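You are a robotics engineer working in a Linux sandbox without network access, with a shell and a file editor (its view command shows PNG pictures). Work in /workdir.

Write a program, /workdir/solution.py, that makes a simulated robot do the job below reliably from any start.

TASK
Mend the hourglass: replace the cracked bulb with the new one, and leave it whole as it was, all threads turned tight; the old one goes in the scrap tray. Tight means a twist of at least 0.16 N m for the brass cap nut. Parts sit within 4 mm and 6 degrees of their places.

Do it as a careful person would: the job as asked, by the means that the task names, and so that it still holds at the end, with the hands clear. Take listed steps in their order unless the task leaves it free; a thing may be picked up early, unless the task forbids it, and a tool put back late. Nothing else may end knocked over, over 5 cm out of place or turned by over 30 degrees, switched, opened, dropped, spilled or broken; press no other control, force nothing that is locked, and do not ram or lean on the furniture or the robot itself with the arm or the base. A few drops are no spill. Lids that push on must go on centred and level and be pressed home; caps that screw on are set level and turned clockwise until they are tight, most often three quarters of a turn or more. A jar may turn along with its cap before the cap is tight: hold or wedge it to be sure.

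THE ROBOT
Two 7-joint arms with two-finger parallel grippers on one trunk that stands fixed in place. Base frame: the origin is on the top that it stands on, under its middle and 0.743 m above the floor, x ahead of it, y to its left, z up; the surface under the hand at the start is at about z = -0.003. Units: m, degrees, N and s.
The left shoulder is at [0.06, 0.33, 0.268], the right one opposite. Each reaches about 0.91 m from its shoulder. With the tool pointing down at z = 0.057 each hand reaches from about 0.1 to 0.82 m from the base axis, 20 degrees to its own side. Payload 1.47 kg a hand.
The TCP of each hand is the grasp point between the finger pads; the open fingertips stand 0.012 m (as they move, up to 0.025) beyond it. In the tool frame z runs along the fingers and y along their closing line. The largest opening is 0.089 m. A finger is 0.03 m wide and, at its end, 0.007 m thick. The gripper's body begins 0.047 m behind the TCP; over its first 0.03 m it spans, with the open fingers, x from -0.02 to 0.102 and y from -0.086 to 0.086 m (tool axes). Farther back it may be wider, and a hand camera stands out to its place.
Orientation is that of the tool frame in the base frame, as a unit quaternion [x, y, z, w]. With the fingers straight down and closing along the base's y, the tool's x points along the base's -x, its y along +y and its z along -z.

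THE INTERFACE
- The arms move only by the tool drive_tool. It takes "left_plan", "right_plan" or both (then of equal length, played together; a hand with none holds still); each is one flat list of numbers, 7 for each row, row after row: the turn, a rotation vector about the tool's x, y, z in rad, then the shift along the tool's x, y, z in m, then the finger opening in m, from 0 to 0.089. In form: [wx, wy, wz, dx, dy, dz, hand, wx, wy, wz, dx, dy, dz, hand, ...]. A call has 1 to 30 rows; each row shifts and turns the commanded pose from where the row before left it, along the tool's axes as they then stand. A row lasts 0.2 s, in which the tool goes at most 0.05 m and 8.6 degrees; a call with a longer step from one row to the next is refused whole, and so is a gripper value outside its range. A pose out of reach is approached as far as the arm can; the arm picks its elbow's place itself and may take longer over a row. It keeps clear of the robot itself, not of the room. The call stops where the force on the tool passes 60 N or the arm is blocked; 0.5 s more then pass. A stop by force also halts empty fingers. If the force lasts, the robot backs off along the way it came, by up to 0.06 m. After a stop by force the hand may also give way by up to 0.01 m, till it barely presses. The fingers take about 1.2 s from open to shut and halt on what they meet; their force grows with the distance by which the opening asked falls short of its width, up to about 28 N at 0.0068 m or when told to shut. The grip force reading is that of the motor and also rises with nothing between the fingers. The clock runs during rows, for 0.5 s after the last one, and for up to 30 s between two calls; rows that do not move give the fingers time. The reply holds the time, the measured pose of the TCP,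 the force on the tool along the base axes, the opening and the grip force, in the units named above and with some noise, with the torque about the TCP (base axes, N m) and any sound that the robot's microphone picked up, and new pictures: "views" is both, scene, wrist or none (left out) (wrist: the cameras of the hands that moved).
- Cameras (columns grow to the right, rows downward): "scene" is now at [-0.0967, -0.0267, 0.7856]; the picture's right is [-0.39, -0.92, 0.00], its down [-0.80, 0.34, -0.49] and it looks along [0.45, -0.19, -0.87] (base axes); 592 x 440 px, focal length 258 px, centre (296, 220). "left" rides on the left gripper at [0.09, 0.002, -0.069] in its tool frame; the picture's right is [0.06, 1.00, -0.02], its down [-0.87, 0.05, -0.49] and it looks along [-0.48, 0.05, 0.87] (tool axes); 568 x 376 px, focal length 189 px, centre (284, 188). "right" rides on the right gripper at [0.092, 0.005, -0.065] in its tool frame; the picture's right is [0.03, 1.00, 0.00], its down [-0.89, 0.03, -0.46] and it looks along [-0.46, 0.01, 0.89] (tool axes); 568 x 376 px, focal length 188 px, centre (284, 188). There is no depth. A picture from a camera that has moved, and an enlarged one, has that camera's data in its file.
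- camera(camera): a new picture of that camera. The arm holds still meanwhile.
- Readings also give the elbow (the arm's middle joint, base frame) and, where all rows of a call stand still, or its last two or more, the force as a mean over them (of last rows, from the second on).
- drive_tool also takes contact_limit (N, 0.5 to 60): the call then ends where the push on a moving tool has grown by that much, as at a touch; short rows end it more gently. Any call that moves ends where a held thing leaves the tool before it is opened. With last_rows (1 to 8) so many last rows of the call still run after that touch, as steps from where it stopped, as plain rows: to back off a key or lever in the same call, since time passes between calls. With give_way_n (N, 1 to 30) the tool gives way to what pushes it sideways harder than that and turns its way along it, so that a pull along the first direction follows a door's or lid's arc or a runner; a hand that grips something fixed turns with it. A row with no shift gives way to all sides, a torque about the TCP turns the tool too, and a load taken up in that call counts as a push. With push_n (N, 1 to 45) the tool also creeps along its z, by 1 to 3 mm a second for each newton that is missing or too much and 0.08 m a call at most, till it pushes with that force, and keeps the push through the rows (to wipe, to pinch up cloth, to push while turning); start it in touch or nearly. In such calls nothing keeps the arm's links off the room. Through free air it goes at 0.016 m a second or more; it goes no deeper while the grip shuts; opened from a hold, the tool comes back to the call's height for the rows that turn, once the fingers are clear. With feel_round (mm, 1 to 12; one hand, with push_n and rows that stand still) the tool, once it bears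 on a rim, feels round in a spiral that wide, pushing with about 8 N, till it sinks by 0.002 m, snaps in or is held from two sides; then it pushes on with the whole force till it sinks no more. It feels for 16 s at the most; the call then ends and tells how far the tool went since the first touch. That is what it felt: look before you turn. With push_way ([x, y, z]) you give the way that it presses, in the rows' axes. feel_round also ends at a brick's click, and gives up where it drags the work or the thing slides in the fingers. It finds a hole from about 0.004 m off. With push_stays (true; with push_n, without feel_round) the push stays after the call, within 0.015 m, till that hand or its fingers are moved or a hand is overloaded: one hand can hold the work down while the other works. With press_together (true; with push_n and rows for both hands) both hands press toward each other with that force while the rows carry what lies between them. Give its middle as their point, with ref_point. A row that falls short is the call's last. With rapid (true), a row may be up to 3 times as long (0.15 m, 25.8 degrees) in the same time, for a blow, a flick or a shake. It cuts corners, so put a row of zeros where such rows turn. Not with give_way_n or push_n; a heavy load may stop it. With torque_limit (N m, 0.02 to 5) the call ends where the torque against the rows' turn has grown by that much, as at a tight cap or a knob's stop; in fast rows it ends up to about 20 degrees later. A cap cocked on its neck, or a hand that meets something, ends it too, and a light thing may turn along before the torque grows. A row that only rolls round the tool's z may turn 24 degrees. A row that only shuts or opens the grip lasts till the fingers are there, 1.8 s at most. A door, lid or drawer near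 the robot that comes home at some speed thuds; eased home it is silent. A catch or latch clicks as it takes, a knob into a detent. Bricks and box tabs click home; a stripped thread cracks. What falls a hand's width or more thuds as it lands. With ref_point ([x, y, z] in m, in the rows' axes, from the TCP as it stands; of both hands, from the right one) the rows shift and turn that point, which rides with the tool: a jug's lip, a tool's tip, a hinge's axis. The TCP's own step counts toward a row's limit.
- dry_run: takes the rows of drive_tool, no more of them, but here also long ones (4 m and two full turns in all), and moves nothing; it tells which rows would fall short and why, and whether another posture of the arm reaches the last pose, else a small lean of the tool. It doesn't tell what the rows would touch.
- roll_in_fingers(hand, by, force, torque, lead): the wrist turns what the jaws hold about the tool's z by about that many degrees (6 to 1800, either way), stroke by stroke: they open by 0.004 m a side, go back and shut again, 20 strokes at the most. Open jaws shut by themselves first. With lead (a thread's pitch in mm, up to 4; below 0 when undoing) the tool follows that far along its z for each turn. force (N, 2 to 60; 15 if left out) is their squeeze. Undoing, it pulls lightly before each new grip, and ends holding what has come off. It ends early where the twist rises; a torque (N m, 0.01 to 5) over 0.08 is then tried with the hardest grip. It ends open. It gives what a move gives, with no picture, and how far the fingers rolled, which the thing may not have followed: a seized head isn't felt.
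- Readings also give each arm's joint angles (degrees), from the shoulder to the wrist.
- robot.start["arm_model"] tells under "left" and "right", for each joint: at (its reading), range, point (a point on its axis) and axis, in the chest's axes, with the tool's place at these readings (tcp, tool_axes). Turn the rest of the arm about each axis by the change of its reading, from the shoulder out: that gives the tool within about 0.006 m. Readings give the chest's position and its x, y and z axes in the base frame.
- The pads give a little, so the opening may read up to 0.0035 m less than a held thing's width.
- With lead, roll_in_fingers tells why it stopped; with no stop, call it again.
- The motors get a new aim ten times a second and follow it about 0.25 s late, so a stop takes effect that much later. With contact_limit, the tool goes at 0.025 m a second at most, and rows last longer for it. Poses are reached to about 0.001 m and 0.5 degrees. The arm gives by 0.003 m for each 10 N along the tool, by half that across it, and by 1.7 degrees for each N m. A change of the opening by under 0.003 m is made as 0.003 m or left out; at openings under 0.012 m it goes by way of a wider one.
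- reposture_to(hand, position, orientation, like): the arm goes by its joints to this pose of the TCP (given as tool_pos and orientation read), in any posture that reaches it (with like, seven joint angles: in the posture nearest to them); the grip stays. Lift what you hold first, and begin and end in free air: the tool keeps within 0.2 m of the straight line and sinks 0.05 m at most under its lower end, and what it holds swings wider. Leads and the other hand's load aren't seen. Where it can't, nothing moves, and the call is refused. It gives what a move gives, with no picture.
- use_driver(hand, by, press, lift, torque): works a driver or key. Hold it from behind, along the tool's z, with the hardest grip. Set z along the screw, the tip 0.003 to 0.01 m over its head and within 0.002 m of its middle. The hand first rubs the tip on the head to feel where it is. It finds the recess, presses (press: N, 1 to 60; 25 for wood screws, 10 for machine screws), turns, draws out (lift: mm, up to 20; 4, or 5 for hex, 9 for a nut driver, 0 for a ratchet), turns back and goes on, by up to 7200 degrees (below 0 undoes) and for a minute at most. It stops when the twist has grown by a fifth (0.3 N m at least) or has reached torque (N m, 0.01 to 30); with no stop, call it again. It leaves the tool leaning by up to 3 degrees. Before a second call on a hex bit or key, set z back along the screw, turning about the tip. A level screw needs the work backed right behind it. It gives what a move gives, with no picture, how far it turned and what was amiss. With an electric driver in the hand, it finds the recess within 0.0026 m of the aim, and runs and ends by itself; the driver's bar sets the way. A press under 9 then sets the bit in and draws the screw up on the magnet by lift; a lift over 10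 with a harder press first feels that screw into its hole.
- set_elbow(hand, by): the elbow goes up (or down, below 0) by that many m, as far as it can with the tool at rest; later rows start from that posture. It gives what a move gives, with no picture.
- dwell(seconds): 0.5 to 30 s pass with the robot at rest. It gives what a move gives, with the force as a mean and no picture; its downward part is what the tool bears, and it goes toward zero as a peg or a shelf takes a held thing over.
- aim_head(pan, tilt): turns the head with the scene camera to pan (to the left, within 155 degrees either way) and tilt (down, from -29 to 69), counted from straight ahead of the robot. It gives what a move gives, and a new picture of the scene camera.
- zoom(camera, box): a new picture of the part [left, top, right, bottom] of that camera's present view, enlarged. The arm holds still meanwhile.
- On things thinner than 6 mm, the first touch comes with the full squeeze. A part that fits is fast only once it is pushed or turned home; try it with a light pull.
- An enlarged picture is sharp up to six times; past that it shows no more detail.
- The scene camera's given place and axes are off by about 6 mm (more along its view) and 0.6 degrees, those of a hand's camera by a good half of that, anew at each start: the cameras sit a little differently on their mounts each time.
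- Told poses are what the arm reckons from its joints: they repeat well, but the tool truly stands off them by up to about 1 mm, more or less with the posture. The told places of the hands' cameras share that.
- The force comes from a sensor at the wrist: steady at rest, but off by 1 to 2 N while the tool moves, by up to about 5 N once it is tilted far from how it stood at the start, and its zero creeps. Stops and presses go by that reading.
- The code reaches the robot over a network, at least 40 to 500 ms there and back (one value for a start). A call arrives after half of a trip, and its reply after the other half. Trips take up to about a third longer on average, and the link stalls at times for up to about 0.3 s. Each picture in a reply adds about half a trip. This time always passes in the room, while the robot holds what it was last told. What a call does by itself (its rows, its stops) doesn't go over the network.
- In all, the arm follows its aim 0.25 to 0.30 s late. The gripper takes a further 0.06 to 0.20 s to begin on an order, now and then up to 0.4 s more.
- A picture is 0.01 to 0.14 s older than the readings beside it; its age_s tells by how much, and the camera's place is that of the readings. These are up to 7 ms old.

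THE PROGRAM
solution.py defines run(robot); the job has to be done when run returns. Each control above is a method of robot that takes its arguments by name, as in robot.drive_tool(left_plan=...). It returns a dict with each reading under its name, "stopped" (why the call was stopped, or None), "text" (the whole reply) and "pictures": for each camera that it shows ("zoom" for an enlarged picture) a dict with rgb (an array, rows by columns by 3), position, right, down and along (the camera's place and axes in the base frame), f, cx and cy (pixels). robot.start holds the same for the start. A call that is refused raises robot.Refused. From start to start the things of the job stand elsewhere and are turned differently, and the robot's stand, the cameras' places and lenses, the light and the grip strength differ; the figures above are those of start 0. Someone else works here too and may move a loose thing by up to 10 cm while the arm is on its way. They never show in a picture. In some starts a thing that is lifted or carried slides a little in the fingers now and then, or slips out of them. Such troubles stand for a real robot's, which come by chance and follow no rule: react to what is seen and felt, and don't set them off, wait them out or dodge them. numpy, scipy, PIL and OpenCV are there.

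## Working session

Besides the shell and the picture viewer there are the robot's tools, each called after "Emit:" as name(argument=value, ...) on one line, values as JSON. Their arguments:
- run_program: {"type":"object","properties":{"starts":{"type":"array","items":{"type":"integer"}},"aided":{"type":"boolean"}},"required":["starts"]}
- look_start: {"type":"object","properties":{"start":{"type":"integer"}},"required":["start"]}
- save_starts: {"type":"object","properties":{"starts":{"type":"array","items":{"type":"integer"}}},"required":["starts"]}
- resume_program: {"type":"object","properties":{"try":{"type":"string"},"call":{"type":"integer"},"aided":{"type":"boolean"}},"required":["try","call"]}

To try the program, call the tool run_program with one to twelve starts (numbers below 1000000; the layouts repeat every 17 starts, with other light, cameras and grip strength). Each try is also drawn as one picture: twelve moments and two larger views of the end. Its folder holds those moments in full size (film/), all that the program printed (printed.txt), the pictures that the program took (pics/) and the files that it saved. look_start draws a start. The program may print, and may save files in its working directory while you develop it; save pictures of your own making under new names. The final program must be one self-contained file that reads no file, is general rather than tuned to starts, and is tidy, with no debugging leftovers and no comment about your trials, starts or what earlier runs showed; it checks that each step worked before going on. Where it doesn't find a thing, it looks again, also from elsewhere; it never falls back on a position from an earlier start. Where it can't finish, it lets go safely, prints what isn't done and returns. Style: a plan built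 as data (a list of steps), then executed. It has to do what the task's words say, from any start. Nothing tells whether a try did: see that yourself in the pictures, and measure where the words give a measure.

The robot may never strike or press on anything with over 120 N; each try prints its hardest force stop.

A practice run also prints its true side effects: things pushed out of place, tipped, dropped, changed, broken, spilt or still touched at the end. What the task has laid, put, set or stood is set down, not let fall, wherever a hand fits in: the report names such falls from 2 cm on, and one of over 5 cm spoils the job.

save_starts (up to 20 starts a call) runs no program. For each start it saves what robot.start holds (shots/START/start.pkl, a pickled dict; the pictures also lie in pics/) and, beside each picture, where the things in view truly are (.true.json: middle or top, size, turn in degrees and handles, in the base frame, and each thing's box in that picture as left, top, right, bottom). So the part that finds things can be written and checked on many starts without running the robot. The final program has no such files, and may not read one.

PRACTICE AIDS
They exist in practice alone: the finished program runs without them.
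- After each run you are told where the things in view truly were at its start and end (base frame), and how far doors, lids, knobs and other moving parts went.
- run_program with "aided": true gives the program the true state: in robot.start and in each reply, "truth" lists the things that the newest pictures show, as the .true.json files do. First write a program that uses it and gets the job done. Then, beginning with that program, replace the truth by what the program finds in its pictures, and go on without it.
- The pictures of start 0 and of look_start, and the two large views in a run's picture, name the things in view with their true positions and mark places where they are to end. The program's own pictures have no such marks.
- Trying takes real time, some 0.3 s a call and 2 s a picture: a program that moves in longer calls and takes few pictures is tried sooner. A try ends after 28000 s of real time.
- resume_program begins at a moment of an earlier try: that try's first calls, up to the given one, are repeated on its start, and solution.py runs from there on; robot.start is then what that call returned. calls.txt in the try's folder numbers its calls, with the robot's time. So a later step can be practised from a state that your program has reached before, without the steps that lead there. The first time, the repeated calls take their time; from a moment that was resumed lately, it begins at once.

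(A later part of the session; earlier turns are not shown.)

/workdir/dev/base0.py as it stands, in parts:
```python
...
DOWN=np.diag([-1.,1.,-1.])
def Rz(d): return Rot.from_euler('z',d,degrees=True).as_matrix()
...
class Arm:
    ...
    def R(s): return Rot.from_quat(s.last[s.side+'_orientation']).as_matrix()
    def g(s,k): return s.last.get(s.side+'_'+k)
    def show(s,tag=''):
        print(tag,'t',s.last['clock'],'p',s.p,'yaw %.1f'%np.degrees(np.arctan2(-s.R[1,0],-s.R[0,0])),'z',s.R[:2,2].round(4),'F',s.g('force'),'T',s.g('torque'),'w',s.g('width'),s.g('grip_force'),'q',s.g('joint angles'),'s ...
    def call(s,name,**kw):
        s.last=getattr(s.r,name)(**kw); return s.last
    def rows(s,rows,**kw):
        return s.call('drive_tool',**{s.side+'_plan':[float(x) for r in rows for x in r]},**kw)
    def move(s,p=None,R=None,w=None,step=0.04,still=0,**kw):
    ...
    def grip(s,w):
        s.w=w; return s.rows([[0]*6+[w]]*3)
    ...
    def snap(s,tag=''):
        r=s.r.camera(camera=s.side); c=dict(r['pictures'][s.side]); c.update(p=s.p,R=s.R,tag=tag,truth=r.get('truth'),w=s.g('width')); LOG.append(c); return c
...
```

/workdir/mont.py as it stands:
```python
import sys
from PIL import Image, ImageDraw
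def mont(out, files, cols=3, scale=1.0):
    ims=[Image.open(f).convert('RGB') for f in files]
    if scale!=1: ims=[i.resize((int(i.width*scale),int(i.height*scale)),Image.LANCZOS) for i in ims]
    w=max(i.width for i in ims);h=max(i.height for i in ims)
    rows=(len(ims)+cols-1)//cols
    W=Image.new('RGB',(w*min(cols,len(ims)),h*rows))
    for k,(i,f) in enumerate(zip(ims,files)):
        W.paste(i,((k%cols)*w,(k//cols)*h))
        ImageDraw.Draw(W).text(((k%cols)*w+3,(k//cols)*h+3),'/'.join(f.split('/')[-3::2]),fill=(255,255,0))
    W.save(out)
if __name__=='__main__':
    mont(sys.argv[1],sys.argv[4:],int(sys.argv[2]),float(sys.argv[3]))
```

```bash
cd /workdir; head -48 $(ls -d runs/* | tail -1)/printed.txt | cut -c1-260
```

```text
l t 1.9 p [0.3498 0.3    0.4401] yaw 0.3 z [-0.004  0.002] F [0.2, -0.2, -0.4] T [0.04, 0.04, 0.01] w 0.0888 0.2 q [37.2, -33.7, -18.6, 109.7, -10.5, 102.5, -160.4] stop None []
repost t 5.4 p [ 0.3709 -0.1172  0.3201] yaw -146.0 z [ 0.0025 -0.0013] F [0.3, 0.2, 0.0] T [-0.02, 0.05, 0.01] w 0.0888 0.1 q [33.1, -20.0, 1.2, 121.8, 0.2, 78.1, 0.2] stop None []
free 120 t 7.0 p [ 0.3712 -0.1167  0.3198] yaw 93.7 z [-0.0015  0.0014] F [0.3, 0.2, 0.0] T [-0.03, 0.04, 0.01] w 0.0347 0.2 q [13.5, -20.9, 17.3, 121.6, 6.3, 78.6, 114.8] stop None []
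free -120 t 8.7 p [ 0.3711 -0.1174  0.3199] yaw -145.8 z [ 0.0031 -0.0032] F [0.7, 0.0, -0.1] T [0.0, 0.12, 0.0] w 0.0347 0.0 q [33.1, -19.9, 1.1, 121.8, 0.2, 78.2, -0.1] stop None []
free -120 t 10.2 p [ 0.371  -0.1171  0.3196] yaw -25.9 z [0.0009 0.0039] F [0.2, 0.1, -0.4] T [-0.02, 0.04, 0.0] w 0.0347 0.1 q [49.4, -20.7, -12.5, 122.0, -4.4, 78.0, -115.6] stop None []
free 120 t 11.9 p [ 0.3711 -0.1173  0.3194] yaw -146.0 z [-0.0031  0.0032] F [0.5, -0.3, -0.2] T [0.05, 0.08, 0.01] w 0.0347 0.0 q [32.2, -19.9, 1.7, 121.8, 0.8, 78.0, -0.4] stop None []
free 168 t 13.9 p [ 0.3712 -0.1173  0.3203] yaw 46.0 z [0.0003 0.0045] F [-0.2, -0.2, 0.1] T [0.03, -0.01, 0.02] w 0.0347 0.1 q [6.7, -22.0, 22.8, 121.7, 8.6, 78.7, 160.3] stop None []
free -168 t 15.9 p [ 0.3708 -0.1168  0.3202] yaw -145.9 z [ 0.0012 -0.0038] F [0.2, -0.1, -0.3] T [0.02, 0.02, 0.01] w 0.0347 0.1 q [31.0, -19.8, 3.0, 121.6, 0.8, 78.3, -0.5] stop None []
free -168 t 17.9 p [ 0.3713 -0.1168  0.3203] yaw 21.9 z [0.0012 0.0043] F [0.0, 0.1, -0.1] T [0.0, 0.01, 0.0] w 0.0347 0.0 q [56.7, -21.2, -18.6, 121.7, -6.6, 78.4, -161.3] stop None []
free 168 t 19.9 p [ 0.371  -0.1168  0.3198] yaw -146.0 z [-0.0038 -0.0012] F [0.1, 0.2, 0.1] T [-0.02, 0.02, 0.01] w 0.0347 0.0 q [31.0, -19.8, 2.9, 121.6, 1.1, 78.3, -0.5] stop None []
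at nut t 23.3 p [ 0.3704 -0.1179  0.205 ] yaw -145.8 z [-0.0006  0.0019] F [-0.1, -0.1, 0.1] T [0.02, 0.0, 0.01] w 0.0347 0.0 q [30.6, -16.5, 3.5, 137.8, 1.2, 58.6, -0.9] stop None []
gripped t 25.1 p [ 0.3703 -0.1176  0.2052] yaw -146.3 z [0.0013 0.0025] F [-0.5, 1.2, -0.3] T [-0.06, -0.07, -0.04] w 0.0207 27.9 q [30.6, -16.5, 3.5, 137.8, 1.3, 58.6, -0.4] stop None []
-2 yaw -144.1 [ 0.3703 -0.1176  0.2052] [0.4, 0.0, 0.4] [-0.17, -0.04, -0.01] 0.0207 27.8 None [-66.0, -64.0]
-2 yaw -142.4 [ 0.3704 -0.1177  0.2051] [0.2, 0.2, 0.3] [-0.12, -0.02, 0.05] 0.0207 28.1 None [-66.0, -62.0]
-2 yaw -140.1 [ 0.3704 -0.1177  0.2051] [0.7, 0.0, 0.0] [-0.02, 0.08, 0.0] 0.0207 28.5 None [-66.0, -60.0]
-2 yaw -138.4 [ 0.3704 -0.1177  0.2051] [0.5, -0.3, 0.0] [0.03, 0.05, 0.01] 0.0207 27.5 None [-66.0, -58.0]
-2 yaw -136.1 [ 0.3705 -0.1178  0.2052] [0.3, 0.0, 0.0] [-0.01, 0.02, 0.0] 0.0207 27.5 None [-66.0, -56.0]
-2 yaw -134.1 [ 0.3705 -0.1178  0.2052] [0.5, -0.3, 0.0] [0.02, 0.04, 0.01] 0.0207 27.9 None [-66.0, -54.0]
-6 yaw -128.2 [ 0.3706 -0.1179  0.2052] [0.8, -0.6, 0.3] [0.01, 0.04, 0.02] 0.0207 28.1 None [-66.0, -48.0]
-6 yaw -122.1 [ 0.3708 -0.118   0.2052] [0.7, 0.1, 0.1] [-0.04, 0.05, 0.02] 0.0207 27.8 None [-66.0, -42.0]
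-6 yaw -116.2 [ 0.3709 -0.1181  0.2052] [1.0, -2.8, 0.5] [0.01, 0.06, 0.02] 0.0207 28.0 None [-66.0, -36.0]
-6 yaw -110.1 [ 0.3713 -0.1179  0.2052] [0.7, -3.1, 0.7] [0.06, 0.17, 0.02] 0.0207 28.2 None [-66.0, -31.0]
 t 41.2 p [ 0.3713 -0.1179  0.2052] yaw -110.1 z [-0.0038 -0.0051] F [0.7, -3.1, 0.7] T [0.06, 0.17, 0.02] w 0.0207 28.2 q [37.5, -16.2, -3.0, 137.5, -1.1, 59.0, -34.7] stop None []
6 yaw -116.1 [ 0.3712 -0.1179  0.2052] [0.6, -3.8, 1.0] [0.04, 0.09, 0.02] 0.0207 27.6 None [-66.0, -37.0]
6 yaw -122.1 [ 0.371  -0.1178  0.2052] [-0.3, 0.1, -0.1] [-0.03, -0.02, 0.01] 0.0207 28.1 None [-66.0, -43.0]
6 yaw -128.0 [ 0.3708 -0.1177  0.2051] [-0.5, 0.3, 0.3] [0.01, 0.0, 0.01] 0.0207 28.0 None [-66.0, -49.0]
6 yaw -133.9 [ 0.3707 -0.1176  0.2052] [0.1, 0.2, 0.0] [0.03, 0.05, 0.01] 0.0207 28.1 None [-66.0, -55.0]
3 yaw -137.0 [ 0.3707 -0.1175  0.2052] [-0.1, 0.2, 0.4] [0.04, 0.03, 0.0] 0.0207 28.2 None [-66.0, -58.0]
3 yaw -140.1 [ 0.3706 -0.1175  0.2052] [0.1, 0.2, 0.2] [-0.03, 0.02, 0.0] 0.0207 27.7 None [-66.0, -61.0]
3 yaw -143.2 [ 0.3706 -0.1174  0.2052] [0.3, 0.3, 0.2] [0.13, 0.15, 0.05] 0.0207 28.2 None [-66.0, -64.0]
3 yaw -146.2 [ 0.3705 -0.1173  0.2052] [0.5, -0.2, 0.1] [0.1, 0.07, -0.06] 0.0207 28.3 None [-66.0, -67.0]
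3 yaw -149.1 [ 0.3705 -0.1173  0.2052] [0.2, -0.1, -0.1] [0.02, -0.01, -0.06] 0.0207 27.6 None [-66.0, -70.0]
3 yaw -152.2 [ 0.3704 -0.1172  0.2051] [0.0, 0.7, -0.3] [-0.04, 0.02, 0.19] 0.0207 28.0 None [-66.0, -73.0]
3 yaw -154.8 [ 0.3704 -0.1172  0.2051] [1.2, 0.5, -0.1] [0.16, 0.13, 0.1] 0.0207 28.0 None [-66.0, -76.0]
3 yaw -157.7 [ 0.3704 -0.1171  0.2051] [0.7, 0.6, 0.1] [-0.02, 0.07, 0.14] 0.0207 27.4 None [-66.0, -79.0]
3 yaw -160.9 [ 0.3703 -0.117   0.2051] [0.3, 0.3, -0.2] [0.08, 0.03, 0.08] 0.0207 28.2 None [-66.0, -82.0]
3 yaw -163.7 [ 0.3702 -0.117   0.2051] [0.1, 0.6, 0.6] [0.05, 0.13, 0.08] 0.0207 27.6 None [-66.0, -82.0]
3 yaw -166.8 [ 0.3702 -0.1169  0.2051] [0.2, 3.1, 0.0] [0.03, 0.08, 0.14] 0.0212 27.8 None [-66.0, -83.0]
3 yaw -169.6 [ 0.3704 -0.1169  0.2051] [-1.7, 2.4, -0.1] [0.12, 0.14, 0.16] 0.0212 28.0 None [-66.0, -83.0]
clock: 66.9
left_tool_pos: [0.3498, 0.2997, 0.4401]
left_orientation: [-0.003, 1.0, 0.001, -0.002]
left_force: [0.3, -0.5, -0.2]
left_mean force: [0.31, -0.41, -0.26]
left_torque: [0.07, 0.05, 0.01]
left_width: 0.0888
left_grip_force: 0.1
left_joint angles: [37.2, -33.7, -18.6, 109.7, -10.5, 102.6, -160.3]
```

```bash
cd /workdir; cat dev/base0.py - > solution.py <<'E'
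def run(robot):
    t0=time.time()
    a=Arm(robot,'right'); l=Arm(robot,'left')
    N=[np.array(x) for x in ([0.3712,-0.1166,0],[0.2762,-0.1066,0],[0.315,-0.194,0])]
    l.move([0.35,0.3,0.44])
    n=N[0]; R=Rz(180+34)@DOWN
    a.call('reposture_to',hand='right',position=[n[0],n[1],0.32],orientation=list(Rot.from_matrix(R).as_quat()),like=[34,-20,0,125,0,75,0])
    a.move([n[0],n[1],0.25],R,w=0.035); a.snap(); 
    def meas(tag,k=6):
        TT=[a.g('torque')]
        for j in range(k): a.call('dwell',seconds=0.5); TT.append(a.g('torque'))
        TT=np.array(TT)
        print(tag,'yaw %.1f'%np.degrees(np.arctan2(-a.R[1,0],-a.R[0,0])),a.g('mean force'),TT.mean(0).round(3),TT.std(0).round(3),TT[:,2],a.g('width'),a.g('grip_force'),[ (t['yaw']) for t in a.last.get('truth',[]) if t['name'] in ('hourglass stand','brass cap nut')],[k for k in a.last if not k.startswith(('left','right','chest','head','truth','clock','text','pict','stopped'))])
    meas('free')
    a.move([n[0],n[1],0.178+0.0265],R,contact_limit=5)
    a.grip(0.0); meas('gripped')
    def step(d,k):
        for i in range(k):
            a.rows([[0,0,np.radians(d),0,0,0,0]]); meas(d)
    step(5,10); step(-5,8)
    a.grip(0.035); a.move(a.p+[0,0,0.04])
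    n=N[1]
    a.move([n[0],n[1],0.25],R);a.move([n[0],n[1],0.178+0.0265],R,contact_limit=5)
    a.call('roll_in_fingers',hand='right',by=360,force=15,lead=1.0,torque=0.25); a.show('roll'); meas('after',1)
    a.w=0.035;a.move(a.p+[0,0,0.04])
    print(time.time()-t0)
E
```

```text
(no output)
```

Emit:
run_program(starts=[10,27,44], aided=true)

```text
start 10: the program ran to its end; ended at 197 s after 151 calls; force stops 0; side effects: hg nut0 was turned back after it was tightened; picture: runs/007_start10/film.png
truly, at the start (base frame, m): hourglass stand middle [0.321, -0.139, 0.09], turned -66.0 degrees; new bulb middle [0.258, 0.085, 0.068], turned 100.0 degrees; walnut top plate middle [0.321, -0.139, 0.182], turned -66.0 degrees; brass cap nut middle [0.371, -0.117, 0.187], turned -66.0 degrees; brass cap nut middle [0.276, -0.107, 0.187], turned -66.0 degrees; brass cap nut middle [0.315, -0.194, 0.187], turned -66.0 degrees; cracked bulb middle [0.321, -0.139, 0.089], turned -66.0 degrees; scrap top [0.297, 0.377, 0.0], turned -80.0 degrees; leaflet middle [0.519, 0.193, 0.133], turned -90.0 degrees; cork rest middle [0.31, 0.176, 0.004], turned -116.0 degrees
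truly, at the end (base frame, m): hourglass stand middle [0.321, -0.139, 0.09], turned -66.0 degrees; new bulb middle [0.258, 0.085, 0.068], turned 100.0 degrees; walnut top plate middle [0.321, -0.139, 0.182], turned -66.0 degrees; brass cap nut middle [0.372, -0.117, 0.187], turned -48.0 degrees; brass cap nut middle [0.276, -0.107, 0.187], turned -85.0 degrees; brass cap nut middle [0.315, -0.194, 0.187], turned -66.0 degrees; cracked bulb middle [0.321, -0.139, 0.089], turned -66.0 degrees; scrap top [0.297, 0.377, 0.0], turned -80.0 degrees; cork rest middle [0.31, 0.176, 0.004], turned -116.0 degrees; leaflet middle [0.519, 0.193, 0.133], turned -90.0 degrees; scrap tray middle [0.297, 0.377, 0.012], turned -80.0 degrees
5 0.088] [ 0.17  0.04 -0.06  0.12  0.11 -0.04 -0.06] 0.0212 28.3 [-66.0, -83.0, -66.0, -66.0] []
5 yaw 178.9 [0.39, 0.28, 0.18] [-0.033  0.019  0.013] [0.059 0.056 0.117] [ 0.17  0.14 -0.12 -0.09  0.12 -0.03 -0.1 ] 0.0207 28.7 [-66.0, -83.0, -66.0, -66.0] []
5 yaw 173.7 [0.34, 0.0, 0.12] [-0.003  0.024  0.041] [0.089 0.044 0.067] [ 0.13  0.    0.04  0.09  0.1   0.01 -0.08] 0.0207 28.4 [-66.0, -82.0, -66.0, -66.0] []
5 yaw 168.7 [0.02, 0.1, 0.25] [0.071 0.016 0.021] [0.092 0.062 0.062] [ 0.16  0.02  0.01 -0.03  0.03  0.01 -0.05] 0.0207 27.7 [-66.0, -82.0, -66.0, -66.0] []
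5 yaw 164.0 [0.35, 0.11, -0.12] [-0.014  0.04   0.143] [0.057 0.024 0.069] [0.29 0.16 0.18 0.1  0.1  0.08 0.09] 0.0207 28.0 [-66.0, -83.0, -66.0, -66.0] []
-5 yaw 168.7 [0.23, 0.16, 0.51] [-0.001  0.014 -0.027] [0.114 0.065 0.075] [-0.18 -0.04 -0.03  0.07 -0.06  0.03  0.02] 0.0207 27.6 [-66.0, -83.0, -66.0, -66.0] []
-5 yaw 173.8 [0.43, -0.18, 0.36] [ 0.06   0.086 -0.05 ] [0.065 0.048 0.068] [-0.18 -0.1   0.03 -0.08 -0.01  0.01 -0.02] 0.0205 27.9 [-66.0, -78.0, -66.0, -66.0] []
-5 yaw 178.7 [0.02, -0.1, 0.35] [ 0.039  0.017 -0.036] [0.095 0.068 0.072] [-0.15 -0.04 -0.09 -0.02  0.07 -0.07  0.05] 0.0205 27.9 [-66.0, -73.0, -66.0, -66.0] []
-5 yaw -176.3 [0.25, -0.2, 0.28] [ 0.069  0.056 -0.019] [0.097 0.052 0.047] [-0.06  0.01 -0.07 -0.05 -0.04  0.01  0.07] 0.0205 28.4 [-66.0, -68.0, -66.0, -66.0] []
-5 yaw -171.3 [0.14, -0.04, 0.12] [-0.006  0.016 -0.   ] [0.076 0.052 0.024] [-0.02 -0.02 -0.03  0.    0.04  0.03  0.  ] 0.0207 27.6 [-66.0, -63.0, -66.0, -66.0] []
-5 yaw -166.1 [0.25, 0.17, 0.12] [-0.013  0.031  0.02 ] [0.02  0.02  0.008] [0.01 0.03 0.03 0.02 0.02 0.02 0.01] 0.0207 27.9 [-66.0, -58.0, -66.0, -66.0] []
-5 yaw -161.4 [0.05, 0.15, 0.2] [0.003 0.026 0.01 ] [0.013 0.018 0.   ] [0.01 0.01 0.01 0.01 0.01 0.01 0.01] 0.0207 28.1 [-66.0, -53.0, -66.0, -66.0] []
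-5 yaw -156.2 [0.31, 0.16, 0.38] [-0.019  0.029  0.02 ] [0.017 0.016 0.008] [0.01 0.03 0.02 0.03 0.02 0.02 0.01] 0.0207 27.2 [-66.0, -48.0, -66.0, -66.0] []
roll t 194.8 p [ 0.2768 -0.1066  0.2044] yaw -160.9 z [-0.0036 -0.0026] F [0.1, 0.0, 0.0] T [0.01, 0.03, 0.01] w 0.032 0.0 q [29.6, -31.1, 14.9, 148.6, 8.6, 62.1, 19.3] stop the twist at the wrist rose to the torque asked for ['fingers rolled: 191.0', 'strokes: 5', 'stopped: the twist at the wrist rose to the torque asked for']
after yaw -160.9 [0.13, -0.01, -0.04] [0.025 0.02  0.01 ] [0.015 0.01  0.   ] [0.01 0.01] 0.032 0.1 [-66.0, -48.0, -85.0, -66.0] []
530.6284787654877

start 27: the program ran to its end; ended at 227 s after 151 calls; force stops 0; side effects: hg nut0 was turned back after it was tightened; picture: runs/007_start27/film.png
truly, at the start (base frame, m): hourglass stand middle [0.321, -0.139, 0.09], turned -66.0 degrees; new bulb middle [0.258, 0.085, 0.068], turned 100.0 degrees; walnut top plate middle [0.321, -0.139, 0.182], turned -66.0 degrees; brass cap nut middle [0.371, -0.117, 0.187], turned -66.0 degrees; brass cap nut middle [0.276, -0.107, 0.187], turned -66.0 degrees; brass cap nut middle [0.315, -0.194, 0.187], turned -66.0 degrees; cracked bulb middle [0.321, -0.139, 0.089], turned -66.0 degrees; scrap top [0.297, 0.377, 0.0], turned -80.0 degrees; leaflet middle [0.519, 0.193, 0.133], turned -90.0 degrees; cork rest middle [0.31, 0.176, 0.004], turned -116.0 degrees
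truly, at the end (base frame, m): hourglass stand middle [0.321, -0.139, 0.09], turned -66.0 degrees; new bulb middle [0.258, 0.085, 0.068], turned 100.0 degrees; walnut top plate middle [0.321, -0.139, 0.182], turned -66.0 degrees; brass cap nut middle [0.372, -0.117, 0.187], turned -48.0 degrees; brass cap nut middle [0.276, -0.107, 0.187], turned -81.0 degrees; brass cap nut middle [0.315, -0.194, 0.187], turned -66.0 degrees; cracked bulb middle [0.321, -0.139, 0.089], turned -66.0 degrees; scrap top [0.297, 0.377, 0.0], turned -80.0 degrees; cork rest middle [0.31, 0.176, 0.004], turned -116.0 degrees; leaflet middle [0.519, 0.193, 0.133], turned -90.0 degrees; scrap tray middle [0.297, 0.377, 0.012], turned -80.0 degrees
 -78.0, -66.0, -66.0] []
5 yaw -176.3 [-0.26, -0.41, 0.16] [-0.004 -0.017 -0.004] [0.01  0.013 0.027] [ 0.04 -0.04  0.02 -0.02 -0.03 -0.01  0.01] 0.0208 28.0 [-66.0, -78.0, -66.0, -66.0] []
5 yaw 178.9 [0.05, -0.25, 0.06] [ 0.027  0.007 -0.037] [0.052 0.031 0.034] [ 0.01 -0.02 -0.08 -0.06 -0.03  0.   -0.08] 0.0204 27.7 [-66.0, -77.0, -66.0, -66.0] []
5 yaw 173.8 [0.3, -0.29, 0.1] [0.033 0.001 0.011] [0.031 0.025 0.038] [ 0.08  0.04  0.    0.   -0.01 -0.05  0.02] 0.0208 28.4 [-66.0, -77.0, -66.0, -66.0] []
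5 yaw 168.8 [-0.86, -0.12, 0.04] [-0.006  0.023  0.08 ] [0.046 0.023 0.037] [0.15 0.09 0.03 0.05 0.09 0.05 0.1 ] 0.0208 28.3 [-66.0, -78.0, -66.0, -66.0] []
5 yaw 163.8 [0.48, -0.35, 0.16] [ 0.019 -0.027  0.066] [0.03  0.03  0.058] [0.19 0.05 0.03 0.02 0.02 0.11 0.04] 0.0212 28.0 [-66.0, -78.0, -66.0, -66.0] []
-5 yaw 168.6 [-0.88, 0.1, 0.02] [0.    0.017 0.031] [0.052 0.022 0.032] [-0.03  0.01  0.04  0.03  0.05  0.04  0.08] 0.0208 28.3 [-66.0, -78.0, -66.0, -66.0] []
-5 yaw 173.7 [0.72, 0.04, 0.19] [ 0.026 -0.033 -0.044] [0.043 0.022 0.057] [-0.17 -0.05 -0.03  0.01  0.   -0.01 -0.06] 0.0208 28.0 [-66.0, -78.0, -66.0, -66.0] []
-5 yaw 178.5 [0.24, 0.06, 0.24] [ 0.003  0.021 -0.047] [0.036 0.039 0.051] [-0.15 -0.07 -0.04 -0.04  0.02  0.   -0.05] 0.0204 27.3 [-66.0, -74.0, -66.0, -66.0] []
-5 yaw -176.4 [0.13, -0.01, 0.02] [ 0.034  0.017 -0.039] [0.061 0.029 0.031] [-0.07  0.02 -0.07 -0.02 -0.02 -0.06 -0.05] 0.0204 28.0 [-66.0, -68.0, -66.0, -66.0] []
-5 yaw -171.3 [0.06, 0.01, 0.08] [0.017 0.023 0.003] [0.026 0.027 0.022] [-0.01  0.01 -0.03  0.03 -0.02  0.01  0.03] 0.0208 28.3 [-66.0, -63.0, -66.0, -66.0] []
-5 yaw -166.3 [0.03, 0.12, -0.06] [ 0.024  0.01  -0.011] [0.007 0.008 0.006] [-0.02  0.   -0.01 -0.01 -0.01 -0.01 -0.02] 0.0208 28.4 [-66.0, -58.0, -66.0, -66.0] []
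-5 yaw -161.1 [0.12, -0.15, -0.1] [ 0.029  0.013 -0.009] [0.012 0.007 0.008] [-0.02  0.   -0.01  0.   -0.02  0.   -0.01] 0.0208 27.8 [-66.0, -53.0, -66.0, -66.0] []
-5 yaw -156.5 [0.05, -0.1, 0.07] [0.054 0.01  0.003] [0.007 0.008 0.01 ] [-0.02  0.01  0.01  0.    0.01  0.01  0.  ] 0.0208 28.0 [-66.0, -48.0, -66.0, -66.0] []
roll t 224.2 p [ 0.2762 -0.1067  0.2032] yaw 34.4 z [-0.0013 -0.0025] F [0.2, -0.2, -0.1] T [0.04, 0.02, 0.0] w 0.0316 0.0 q [-6.3, -43.9, 45.2, 147.2, 31.5, 70.1, 163.4] stop None ['fingers rolled: 360.0', 'strokes: 3']
after yaw 34.4 [0.2, -0.25, -0.2] [ 0.05   0.035 -0.005] [0.01  0.015 0.005] [ 0.   -0.01] 0.0316 0.1 [-66.0, -48.0, -81.0, -66.0] []
643.5654287338257

start 44: the program ran to its end; ended at 214 s after 151 calls; force stops 0; side effects: none; picture: runs/007_start44/film.png
truly, at the start (base frame, m): hourglass stand middle [0.321, -0.139, 0.09], turned -66.0 degrees; new bulb middle [0.258, 0.085, 0.068], turned 100.0 degrees; walnut top plate middle [0.321, -0.139, 0.182], turned -66.0 degrees; brass cap nut middle [0.371, -0.117, 0.187], turned -66.0 degrees; brass cap nut middle [0.276, -0.107, 0.187], turned -66.0 degrees; brass cap nut middle [0.315, -0.194, 0.187], turned -66.0 degrees; cracked bulb middle [0.321, -0.139, 0.089], turned -66.0 degrees; scrap top [0.297, 0.377, 0.0], turned -80.0 degrees; leaflet middle [0.519, 0.193, 0.133], turned -90.0 degrees
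truly, at the end (base frame, m): hourglass stand middle [0.315, -0.12, 0.09], turned -86.0 degrees; new bulb middle [0.258, 0.085, 0.068], turned 100.0 degrees; walnut top plate middle [0.315, -0.12, 0.182], turned -86.0 degrees; brass cap nut middle [0.371, -0.116, 0.187], turned -87.0 degrees; brass cap nut middle [0.284, -0.075, 0.187], turned -84.0 degrees; brass cap nut middle [0.292, -0.17, 0.187], turned -86.0 degrees; cracked bulb middle [0.315, -0.12, 0.089], turned -86.0 degrees; scrap top [0.297, 0.377, 0.0], turned -80.0 degrees; cork rest middle [0.31, 0.176, 0.004], turned -116.0 degrees; leaflet middle [0.519, 0.193, 0.133], turned -90.0 degrees; scrap tray middle [0.297, 0.377, 0.012], turned -80.0 degrees
0.052 0.069 0.061] [ 0.16  0.13  0.13  0.19 -0.01  0.07  0.1 ] 0.0208 27.9 [-78.0, -96.0, -78.0, -78.0] []
5 yaw 179.1 [0.64, -2.73, 0.19] [ 0.066 -0.02   0.084] [0.069 0.026 0.037] [0.14 0.03 0.1  0.08 0.12 0.08 0.04] 0.0208 28.0 [-83.0, -101.0, -83.0, -83.0] []
5 yaw 174.2 [1.99, -2.26, 0.73] [ 0.139 -0.027  0.119] [0.188 0.128 0.066] [0.26 0.06 0.1  0.12 0.15 0.05 0.09] 0.0208 28.1 [-87.0, -106.0, -87.0, -87.0] []
5 yaw 169.2 [-2.42, 0.7, 0.66] [0.054 0.066 0.009] [0.079 0.066 0.076] [ 0.02 -0.09  0.1  -0.09  0.07 -0.04  0.09] 0.0208 27.8 [-92.0, -111.0, -92.0, -92.0] []
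5 yaw 164.0 [0.63, -3.99, 0.53] [0.004 0.023 0.13 ] [0.019 0.015 0.033] [0.21 0.12 0.12 0.11 0.11 0.13 0.11] 0.0208 27.4 [-97.0, -117.0, -96.0, -96.0] []
-5 yaw 168.9 [3.14, 0.62, -0.14] [-0.076  0.071 -0.044] [0.092 0.074 0.077] [-0.22 -0.05 -0.05 -0.02  0.   -0.01  0.04] 0.0208 27.6 [-95.0, -115.0, -95.0, -95.0] []
-5 yaw 173.9 [0.95, 1.05, 0.22] [ 0.107  0.059 -0.046] [0.048 0.071 0.12 ] [-0.23  0.    0.01  0.06 -0.14 -0.15  0.13] 0.0203 28.0 [-95.0, -114.0, -95.0, -95.0] []
-5 yaw 178.9 [0.59, 0.22, 0.27] [-0.016  0.026 -0.044] [0.117 0.081 0.097] [-0.14  0.   -0.08 -0.08 -0.18  0.08  0.09] 0.0208 27.7 [-93.0, -111.0, -93.0, -93.0] []
-5 yaw -176.1 [-2.18, 0.99, 1.08] [ 0.019  0.096 -0.067] [0.049 0.033 0.041] [-0.12 -0.08 -0.09 -0.1  -0.04  0.01 -0.05] 0.0208 27.6 [-90.0, -107.0, -90.0, -90.0] []
-5 yaw -170.8 [-0.66, 2.21, 0.19] [ 0.086  0.051 -0.08 ] [0.04  0.034 0.09 ] [-0.28 -0.13 -0.01 -0.02 -0.03 -0.03 -0.06] 0.0208 28.1 [-86.0, -102.0, -86.0, -86.0] []
-5 yaw -165.9 [0.28, -0.21, 0.31] [ 0.04   0.02  -0.046] [0.079 0.048 0.104] [-0.25 -0.07  0.03 -0.13  0.    0.07  0.03] 0.0208 27.8 [-86.0, -97.0, -86.0, -86.0] []
-5 yaw -161.0 [0.14, 0.08, 0.37] [ 0.004 -0.014 -0.016] [0.092 0.043 0.067] [-0.16 -0.02  0.04 -0.05  0.01  0.05  0.02] 0.0208 28.0 [-86.0, -92.0, -86.0, -86.0] []
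-5 yaw -156.2 [0.27, -0.13, 0.43] [ 0.034  0.024 -0.001] [0.063 0.042 0.067] [-0.11 -0.07  0.03 -0.04  0.04  0.08  0.06] 0.0208 27.5 [-86.0, -87.0, -86.0, -86.0] []
roll t 210.9 p [ 0.2762 -0.1063  0.2155] yaw -146.1 z [ 0.0012 -0.0038] F [0.1, -0.3, 0.3] T [0.05, 0.01, 0.0] w 0.0 22.3 q [36.5, -31.2, 8.6, 147.4, 4.7, 63.8, 7.8] stop the jaws are shut, and hold nothing ['fingers rolled: 0.0', 'strokes: 0', 'stopped: the jaws are shut, and hold nothing']
after yaw -146.1 [0.22, -0.28, 0.26] [ 0.045  0.015 -0.005] [0.005 0.005 0.005] [ 0.   -0.01] 0.0 22.5 [-86.0, -87.0, -84.0, -86.0] []
579.6440539360046
```

```bash
cd /workdir; for d in $(ls -d runs/* | tail -3); do echo $d; cut -c1-330 $d/printed.txt; done
```

```text
runs/007_start10
free yaw -145.9 [0.17, -0.1, -0.01] [0.021 0.026 0.011] [0.023 0.031 0.003] [0.01 0.01 0.01 0.01 0.01 0.02 0.01] 0.0347 0.2 [-66.0, -66.0, -66.0, -66.0] []
gripped yaw -146.3 [-0.2, 0.34, -0.07] [-0.019  0.026  0.009] [0.104 0.061 0.064] [-0.08  0.08 -0.02 -0.03 -0.05  0.07  0.09] 0.0207 27.8 [-66.0, -66.0, -66.0, -66.0] []
5 yaw -151.2 [-2.64, -0.28, 1.1] [0.006 0.059 0.02 ] [0.063 0.057 0.083] [ 0.15 -0.04  0.02 -0.05  0.14 -0.02 -0.06] 0.0207 27.4 [-66.0, -72.0, -66.0, -66.0] []
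5 yaw -155.9 [0.27, 0.11, 0.18] [-0.074  0.006  0.111] [0.055 0.038 0.091] [ 0.22  0.16  0.14  0.15  0.16  0.01 -0.06] 0.0207 28.0 [-66.0, -77.0, -66.0, -66.0] []
5 yaw -160.8 [0.26, 0.02, 0.2] [-0.033  0.016  0.136] [0.084 0.076 0.085] [ 0.22  0.14  0.19  0.22  0.16 -0.01  0.03] 0.0207 28.0 [-66.0, -82.0, -66.0, -66.0] []
5 yaw -166.2 [-3.23, -0.07, 0.46] [0.011 0.119 0.09 ] [0.062 0.05  0.103] [ 0.29  0.16  0.08  0.09 -0.02 -0.04  0.07] 0.0212 27.6 [-66.0, -82.0, -66.0, -66.0] []
5 yaw -171.1 [2.02, -0.11, 0.26] [0.039 0.013 0.059] [0.079 0.053 0.098] [ 0.27  0.1  -0.03  0.07 -0.04  0.04  0.  ] 0.0212 27.4 [-66.0, -83.0, -66.0, -66.0] []
5 yaw -176.0 [-2.64, -0.55, 0.69] [0.036 0.071 0.04 ] [0.036 0.045 0.088] [ 0.17  0.04 -0.06  0.12  0.11 -0.04 -0.06] 0.0212 28.3 [-66.0, -83.0, -66.0, -66.0] []
5 yaw 178.9 [0.39, 0.28, 0.18] [-0.033  0.019  0.013] [0.059 0.056 0.117] [ 0.17  0.14 -0.12 -0.09  0.12 -0.03 -0.1 ] 0.0207 28.7 [-66.0, -83.0, -66.0, -66.0] []
5 yaw 173.7 [0.34, 0.0, 0.12] [-0.003  0.024  0.041] [0.089 0.044 0.067] [ 0.13  0.    0.04  0.09  0.1   0.01 -0.08] 0.0207 28.4 [-66.0, -82.0, -66.0, -66.0] []
5 yaw 168.7 [0.02, 0.1, 0.25] [0.071 0.016 0.021] [0.092 0.062 0.062] [ 0.16  0.02  0.01 -0.03  0.03  0.01 -0.05] 0.0207 27.7 [-66.0, -82.0, -66.0, -66.0] []
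5 yaw 164.0 [0.35, 0.11, -0.12] [-0.014  0.04   0.143] [0.057 0.024 0.069] [0.29 0.16 0.18 0.1  0.1  0.08 0.09] 0.0207 28.0 [-66.0, -83.0, -66.0, -66.0] []
-5 yaw 168.7 [0.23, 0.16, 0.51] [-0.001  0.014 -0.027] [0.114 0.065 0.075] [-0.18 -0.04 -0.03  0.07 -0.06  0.03  0.02] 0.0207 27.6 [-66.0, -83.0, -66.0, -66.0] []
-5 yaw 173.8 [0.43, -0.18, 0.36] [ 0.06   0.086 -0.05 ] [0.065 0.048 0.068] [-0.18 -0.1   0.03 -0.08 -0.01  0.01 -0.02] 0.0205 27.9 [-66.0, -78.0, -66.0, -66.0] []
-5 yaw 178.7 [0.02, -0.1, 0.35] [ 0.039  0.017 -0.036] [0.095 0.068 0.072] [-0.15 -0.04 -0.09 -0.02  0.07 -0.07  0.05] 0.0205 27.9 [-66.0, -73.0, -66.0, -66.0] []
-5 yaw -176.3 [0.25, -0.2, 0.28] [ 0.069  0.056 -0.019] [0.097 0.052 0.047] [-0.06  0.01 -0.07 -0.05 -0.04  0.01  0.07] 0.0205 28.4 [-66.0, -68.0, -66.0, -66.0] []
-5 yaw -171.3 [0.14, -0.04, 0.12] [-0.006  0.016 -0.   ] [0.076 0.052 0.024] [-0.02 -0.02 -0.03  0.    0.04  0.03  0.  ] 0.0207 27.6 [-66.0, -63.0, -66.0, -66.0] []
-5 yaw -166.1 [0.25, 0.17, 0.12] [-0.013  0.031  0.02 ] [0.02  0.02  0.008] [0.01 0.03 0.03 0.02 0.02 0.02 0.01] 0.0207 27.9 [-66.0, -58.0, -66.0, -66.0] []
-5 yaw -161.4 [0.05, 0.15, 0.2] [0.003 0.026 0.01 ] [0.013 0.018 0.   ] [0.01 0.01 0.01 0.01 0.01 0.01 0.01] 0.0207 28.1 [-66.0, -53.0, -66.0, -66.0] []
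-5 yaw -156.2 [0.31, 0.16, 0.38] [-0.019  0.029  0.02 ] [0.017 0.016 0.008] [0.01 0.03 0.02 0.03 0.02 0.02 0.01] 0.0207 27.2 [-66.0, -48.0, -66.0, -66.0] []
roll t 194.8 p [ 0.2768 -0.1066  0.2044] yaw -160.9 z [-0.0036 -0.0026] F [0.1, 0.0, 0.0] T [0.01, 0.03, 0.01] w 0.032 0.0 q [29.6, -31.1, 14.9, 148.6, 8.6, 62.1, 19.3] stop the twist at the wrist rose to the torque asked for ['fingers rolled: 191.0', 'strokes: 5', 'stopped: the twist at the wrist rose to the torque asked for']
after yaw -160.9 [0.13, -0.01, -0.04] [0.025 0.02  0.01 ] [0.015 0.01  0.   ] [0.01 0.01] 0.032 0.1 [-66.0, -48.0, -85.0, -66.0] []
530.6284787654877
runs/007_start27
free yaw -145.8 [-0.01, -0.06, 0.19] [ 0.011 -0.003  0.   ] [0.01  0.007 0.   ] [0. 0. 0. 0. 0. 0. 0.] 0.0348 0.1 [-66.0, -66.0, -66.0, -66.0] []
gripped yaw -146.3 [-0.41, 1.12, 0.18] [0.014 0.029 0.029] [0.049 0.03  0.03 ] [ 0.08 -0.01  0.06  0.04  0.01  0.01  0.01] 0.0208 27.6 [-66.0, -67.0, -66.0, -66.0] []
5 yaw -151.0 [0.19, -0.07, 0.14] [-0.026  0.011  0.057] [0.037 0.044 0.043] [0.15 0.03 0.05 0.01 0.05 0.03 0.08] 0.0208 28.0 [-66.0, -72.0, -66.0, -66.0] []
5 yaw -156.2 [0.07, -0.1, 0.26] [ 0.004 -0.001  0.071] [0.068 0.02  0.076] [ 0.21  0.08 -0.01  0.01  0.01  0.15  0.05] 0.0208 27.7 [-66.0, -77.0, -66.0, -66.0] []
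5 yaw -161.1 [0.02, -0.35, -0.01] [0.034 0.02  0.077] [0.054 0.022 0.06 ] [0.18 0.07 0.12 0.02 0.12 0.02 0.01] 0.0212 28.3 [-66.0, -78.0, -66.0, -66.0] []
5 yaw -166.1 [0.04, -0.31, 0.0] [0.021 0.009 0.047] [0.051 0.036 0.059] [ 0.15  0.    0.09  0.09 -0.03  0.02  0.01] 0.0212 28.4 [-66.0, -78.0, -66.0, -66.0] []
5 yaw -171.1 [0.09, -0.15, -0.11] [0.009 0.023 0.026] [0.043 0.028 0.05 ] [ 0.08  0.05  0.06  0.04  0.04 -0.01 -0.08] 0.0212 28.2 [-66.0, -78.0, -66.0, -66.0] []
5 yaw -176.3 [-0.26, -0.41, 0.16] [-0.004 -0.017 -0.004] [0.01  0.013 0.027] [ 0.04 -0.04  0.02 -0.02 -0.03 -0.01  0.01] 0.0208 28.0 [-66.0, -78.0, -66.0, -66.0] []
5 yaw 178.9 [0.05, -0.25, 0.06] [ 0.027  0.007 -0.037] [0.052 0.031 0.034] [ 0.01 -0.02 -0.08 -0.06 -0.03  0.   -0.08] 0.0204 27.7 [-66.0, -77.0, -66.0, -66.0] []
5 yaw 173.8 [0.3, -0.29, 0.1] [0.033 0.001 0.011] [0.031 0.025 0.038] [ 0.08  0.04  0.    0.   -0.01 -0.05  0.02] 0.0208 28.4 [-66.0, -77.0, -66.0, -66.0] []
5 yaw 168.8 [-0.86, -0.12, 0.04] [-0.006  0.023  0.08 ] [0.046 0.023 0.037] [0.15 0.09 0.03 0.05 0.09 0.05 0.1 ] 0.0208 28.3 [-66.0, -78.0, -66.0, -66.0] []
5 yaw 163.8 [0.48, -0.35, 0.16] [ 0.019 -0.027  0.066] [0.03  0.03  0.058] [0.19 0.05 0.03 0.02 0.02 0.11 0.04] 0.0212 28.0 [-66.0, -78.0, -66.0, -66.0] []
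-5 yaw 168.6 [-0.88, 0.1, 0.02] [0.    0.017 0.031] [0.052 0.022 0.032] [-0.03  0.01  0.04  0.03  0.05  0.04  0.08] 0.0208 28.3 [-66.0, -78.0, -66.0, -66.0] []
-5 yaw 173.7 [0.72, 0.04, 0.19] [ 0.026 -0.033 -0.044] [0.043 0.022 0.057] [-0.17 -0.05 -0.03  0.01  0.   -0.01 -0.06] 0.0208 28.0 [-66.0, -78.0, -66.0, -66.0] []
-5 yaw 178.5 [0.24, 0.06, 0.24] [ 0.003  0.021 -0.047] [0.036 0.039 0.051] [-0.15 -0.07 -0.04 -0.04  0.02  0.   -0.05] 0.0204 27.3 [-66.0, -74.0, -66.0, -66.0] []
-5 yaw -176.4 [0.13, -0.01, 0.02] [ 0.034  0.017 -0.039] [0.061 0.029 0.031] [-0.07  0.02 -0.07 -0.02 -0.02 -0.06 -0.05] 0.0204 28.0 [-66.0, -68.0, -66.0, -66.0] []
-5 yaw -171.3 [0.06, 0.01, 0.08] [0.017 0.023 0.003] [0.026 0.027 0.022] [-0.01  0.01 -0.03  0.03 -0.02  0.01  0.03] 0.0208 28.3 [-66.0, -63.0, -66.0, -66.0] []
-5 yaw -166.3 [0.03, 0.12, -0.06] [ 0.024  0.01  -0.011] [0.007 0.008 0.006] [-0.02  0.   -0.01 -0.01 -0.01 -0.01 -0.02] 0.0208 28.4 [-66.0, -58.0, -66.0, -66.0] []
-5 yaw -161.1 [0.12, -0.15, -0.1] [ 0.029  0.013 -0.009] [0.012 0.007 0.008] [-0.02  0.   -0.01  0.   -0.02  0.   -0.01] 0.0208 27.8 [-66.0, -53.0, -66.0, -66.0] []
-5 yaw -156.5 [0.05, -0.1, 0.07] [0.054 0.01  0.003] [0.007 0.008 0.01 ] [-0.02  0.01  0.01  0.    0.01  0.01  0.  ] 0.0208 28.0 [-66.0, -48.0, -66.0, -66.0] []
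roll t 224.2 p [ 0.2762 -0.1067  0.2032] yaw 34.4 z [-0.0013 -0.0025] F [0.2, -0.2, -0.1] T [0.04, 0.02, 0.0] w 0.0316 0.0 q [-6.3, -43.9, 45.2, 147.2, 31.5, 70.1, 163.4] stop None ['fingers rolled: 360.0', 'strokes: 3']
after yaw 34.4 [0.2, -0.25, -0.2] [ 0.05   0.035 -0.005] [0.01  0.015 0.005] [ 0.   -0.01] 0.0316 0.1 [-66.0, -48.0, -81.0, -66.0] []
643.5654287338257
runs/007_start44
free yaw -145.8 [0.22, -0.01, 0.2] [0.004 0.021 0.   ] [0.013 0.008 0.   ] [0. 0. 0. 0. 0. 0. 0.] 0.0351 0.0 [-66.0, -66.0, -66.0, -66.0] []
gripped yaw -145.8 [1.08, 0.22, 0.11] [ 0.024  0.037 -0.004] [0.206 0.093 0.053] [-0.05 -0.02 -0.06  0.07 -0.04 -0.01  0.08] 0.0208 28.0 [-66.0, -66.0, -66.0, -66.0] []
5 yaw -151.0 [0.38, -0.23, 0.13] [-0.033  0.004 -0.016] [0.163 0.089 0.112] [ 0.07 -0.07  0.12 -0.13 -0.1   0.14 -0.14] 0.0208 28.3 [-66.0, -72.0, -66.0, -66.0] []
5 yaw -156.0 [0.86, -0.09, 0.31] [ 0.06   0.034 -0.021] [0.142 0.07  0.121] [ 0.03 -0.13 -0.01  0.02 -0.13 -0.15  0.22] 0.0208 28.2 [-66.0, -77.0, -66.0, -66.0] []
5 yaw -160.9 [1.49, -2.74, 0.84] [0.047 0.06  0.106] [0.037 0.036 0.051] [0.21 0.14 0.09 0.05 0.08 0.06 0.11] 0.0208 27.7 [-67.0, -82.0, -67.0, -67.0] []
5 yaw -165.7 [-0.34, -3.11, 1.32] [0.023 0.036 0.104] [0.041 0.029 0.06 ] [0.23 0.11 0.05 0.08 0.11 0.03 0.12] 0.0208 27.6 [-69.0, -87.0, -69.0, -69.0] []
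5 yaw -170.9 [-1.64, -2.78, 1.51] [0.046 0.029 0.1  ] [0.036 0.038 0.044] [0.19 0.14 0.08 0.08 0.07 0.06 0.08] 0.0208 28.0 [-74.0, -92.0, -74.0, -74.0] []
5 yaw -175.8 [-1.66, -1.41, 0.42] [-0.04   0.011  0.11 ] [0.052 0.069 0.061] [ 0.16  0.13  0.13  0.19 -0.01  0.07  0.1 ] 0.0208 27.9 [-78.0, -96.0, -78.0, -78.0] []
5 yaw 179.1 [0.64, -2.73, 0.19] [ 0.066 -0.02   0.084] [0.069 0.026 0.037] [0.14 0.03 0.1  0.08 0.12 0.08 0.04] 0.0208 28.0 [-83.0, -101.0, -83.0, -83.0] []
5 yaw 174.2 [1.99, -2.26, 0.73] [ 0.139 -0.027  0.119] [0.188 0.128 0.066] [0.26 0.06 0.1  0.12 0.15 0.05 0.09] 0.0208 28.1 [-87.0, -106.0, -87.0, -87.0] []
5 yaw 169.2 [-2.42, 0.7, 0.66] [0.054 0.066 0.009] [0.079 0.066 0.076] [ 0.02 -0.09  0.1  -0.09  0.07 -0.04  0.09] 0.0208 27.8 [-92.0, -111.0, -92.0, -92.0] []
5 yaw 164.0 [0.63, -3.99, 0.53] [0.004 0.023 0.13 ] [0.019 0.015 0.033] [0.21 0.12 0.12 0.11 0.11 0.13 0.11] 0.0208 27.4 [-97.0, -117.0, -96.0, -96.0] []
-5 yaw 168.9 [3.14, 0.62, -0.14] [-0.076  0.071 -0.044] [0.092 0.074 0.077] [-0.22 -0.05 -0.05 -0.02  0.   -0.01  0.04] 0.0208 27.6 [-95.0, -115.0, -95.0, -95.0] []
-5 yaw 173.9 [0.95, 1.05, 0.22] [ 0.107  0.059 -0.046] [0.048 0.071 0.12 ] [-0.23  0.    0.01  0.06 -0.14 -0.15  0.13] 0.0203 28.0 [-95.0, -114.0, -95.0, -95.0] []
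-5 yaw 178.9 [0.59, 0.22, 0.27] [-0.016  0.026 -0.044] [0.117 0.081 0.097] [-0.14  0.   -0.08 -0.08 -0.18  0.08  0.09] 0.0208 27.7 [-93.0, -111.0, -93.0, -93.0] []
-5 yaw -176.1 [-2.18, 0.99, 1.08] [ 0.019  0.096 -0.067] [0.049 0.033 0.041] [-0.12 -0.08 -0.09 -0.1  -0.04  0.01 -0.05] 0.0208 27.6 [-90.0, -107.0, -90.0, -90.0] []
-5 yaw -170.8 [-0.66, 2.21, 0.19] [ 0.086  0.051 -0.08 ] [0.04  0.034 0.09 ] [-0.28 -0.13 -0.01 -0.02 -0.03 -0.03 -0.06] 0.0208 28.1 [-86.0, -102.0, -86.0, -86.0] []
-5 yaw -165.9 [0.28, -0.21, 0.31] [ 0.04   0.02  -0.046] [0.079 0.048 0.104] [-0.25 -0.07  0.03 -0.13  0.    0.07  0.03] 0.0208 27.8 [-86.0, -97.0, -86.0, -86.0] []
-5 yaw -161.0 [0.14, 0.08, 0.37] [ 0.004 -0.014 -0.016] [0.092 0.043 0.067] [-0.16 -0.02  0.04 -0.05  0.01  0.05  0.02] 0.0208 28.0 [-86.0, -92.0, -86.0, -86.0] []
-5 yaw -156.2 [0.27, -0.13, 0.43] [ 0.034  0.024 -0.001] [0.063 0.042 0.067] [-0.11 -0.07  0.03 -0.04  0.04  0.08  0.06] 0.0208 27.5 [-86.0, -87.0, -86.0, -86.0] []
roll t 210.9 p [ 0.2762 -0.1063  0.2155] yaw -146.1 z [ 0.0012 -0.0038] F [0.1, -0.3, 0.3] T [0.05, 0.01, 0.0] w 0.0 22.3 q [36.5, -31.2, 8.6, 147.4, 4.7, 63.8, 7.8] stop the jaws are shut, and hold nothing ['fingers rolled: 0.0', 'strokes: 0', 'stopped: the jaws are shut, and hold nothing']
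after yaw -146.1 [0.22, -0.28, 0.26] [ 0.045  0.015 -0.005] [0.005 0.005 0.005] [ 0.   -0.01] 0.0 22.5 [-86.0, -87.0, -84.0, -86.0] []
579.6440539360046
```

```bash
cd /workdir
python3 - <<'E'
import pickle,numpy as np,cv2
def project(c,P):
    d=np.asarray(P)-c['position']; z=d@c['along']
    return np.stack([c['cx']+c['f']*(d@c['right'])/z,c['cy']+c['f']*(d@c['down'])/z],-1)
out=[]
for s in (0,16,9,14,6,13):
    c=pickle.load(open(f'shots/{s}/start.pkl','rb'))['pictures']['scene']
    xs=np.arange(0.9,-0.3,-0.003); ys=np.arange(0.9,-1.0,-0.003)
    X,Y=np.meshgrid(xs,ys,indexing='ij'); uv=project(c,np.stack([X,Y,0*X-0.005],-1)).astype(np.float32)
    im=cv2.remap(c['rgb'],uv[...,0],uv[...,1],cv2.INTER_LINEAR)
    for x in np.arange(-0.2,0.81,0.2):
        for y in np.arange(-0.8,0.81,0.2): cv2.circle(im,(int((0.9-y)/.003),int((0.9-x)/.003)),3 if abs(x)+abs(y)<0.01 else 1,(255,0,0),-1)
    out.append(im)
cv2.imwrite('v/m.png',np.vstack([np.hstack(out[:3]),np.hstack(out[3:])])[...,::-1])
E
```

```text
(no output)
```

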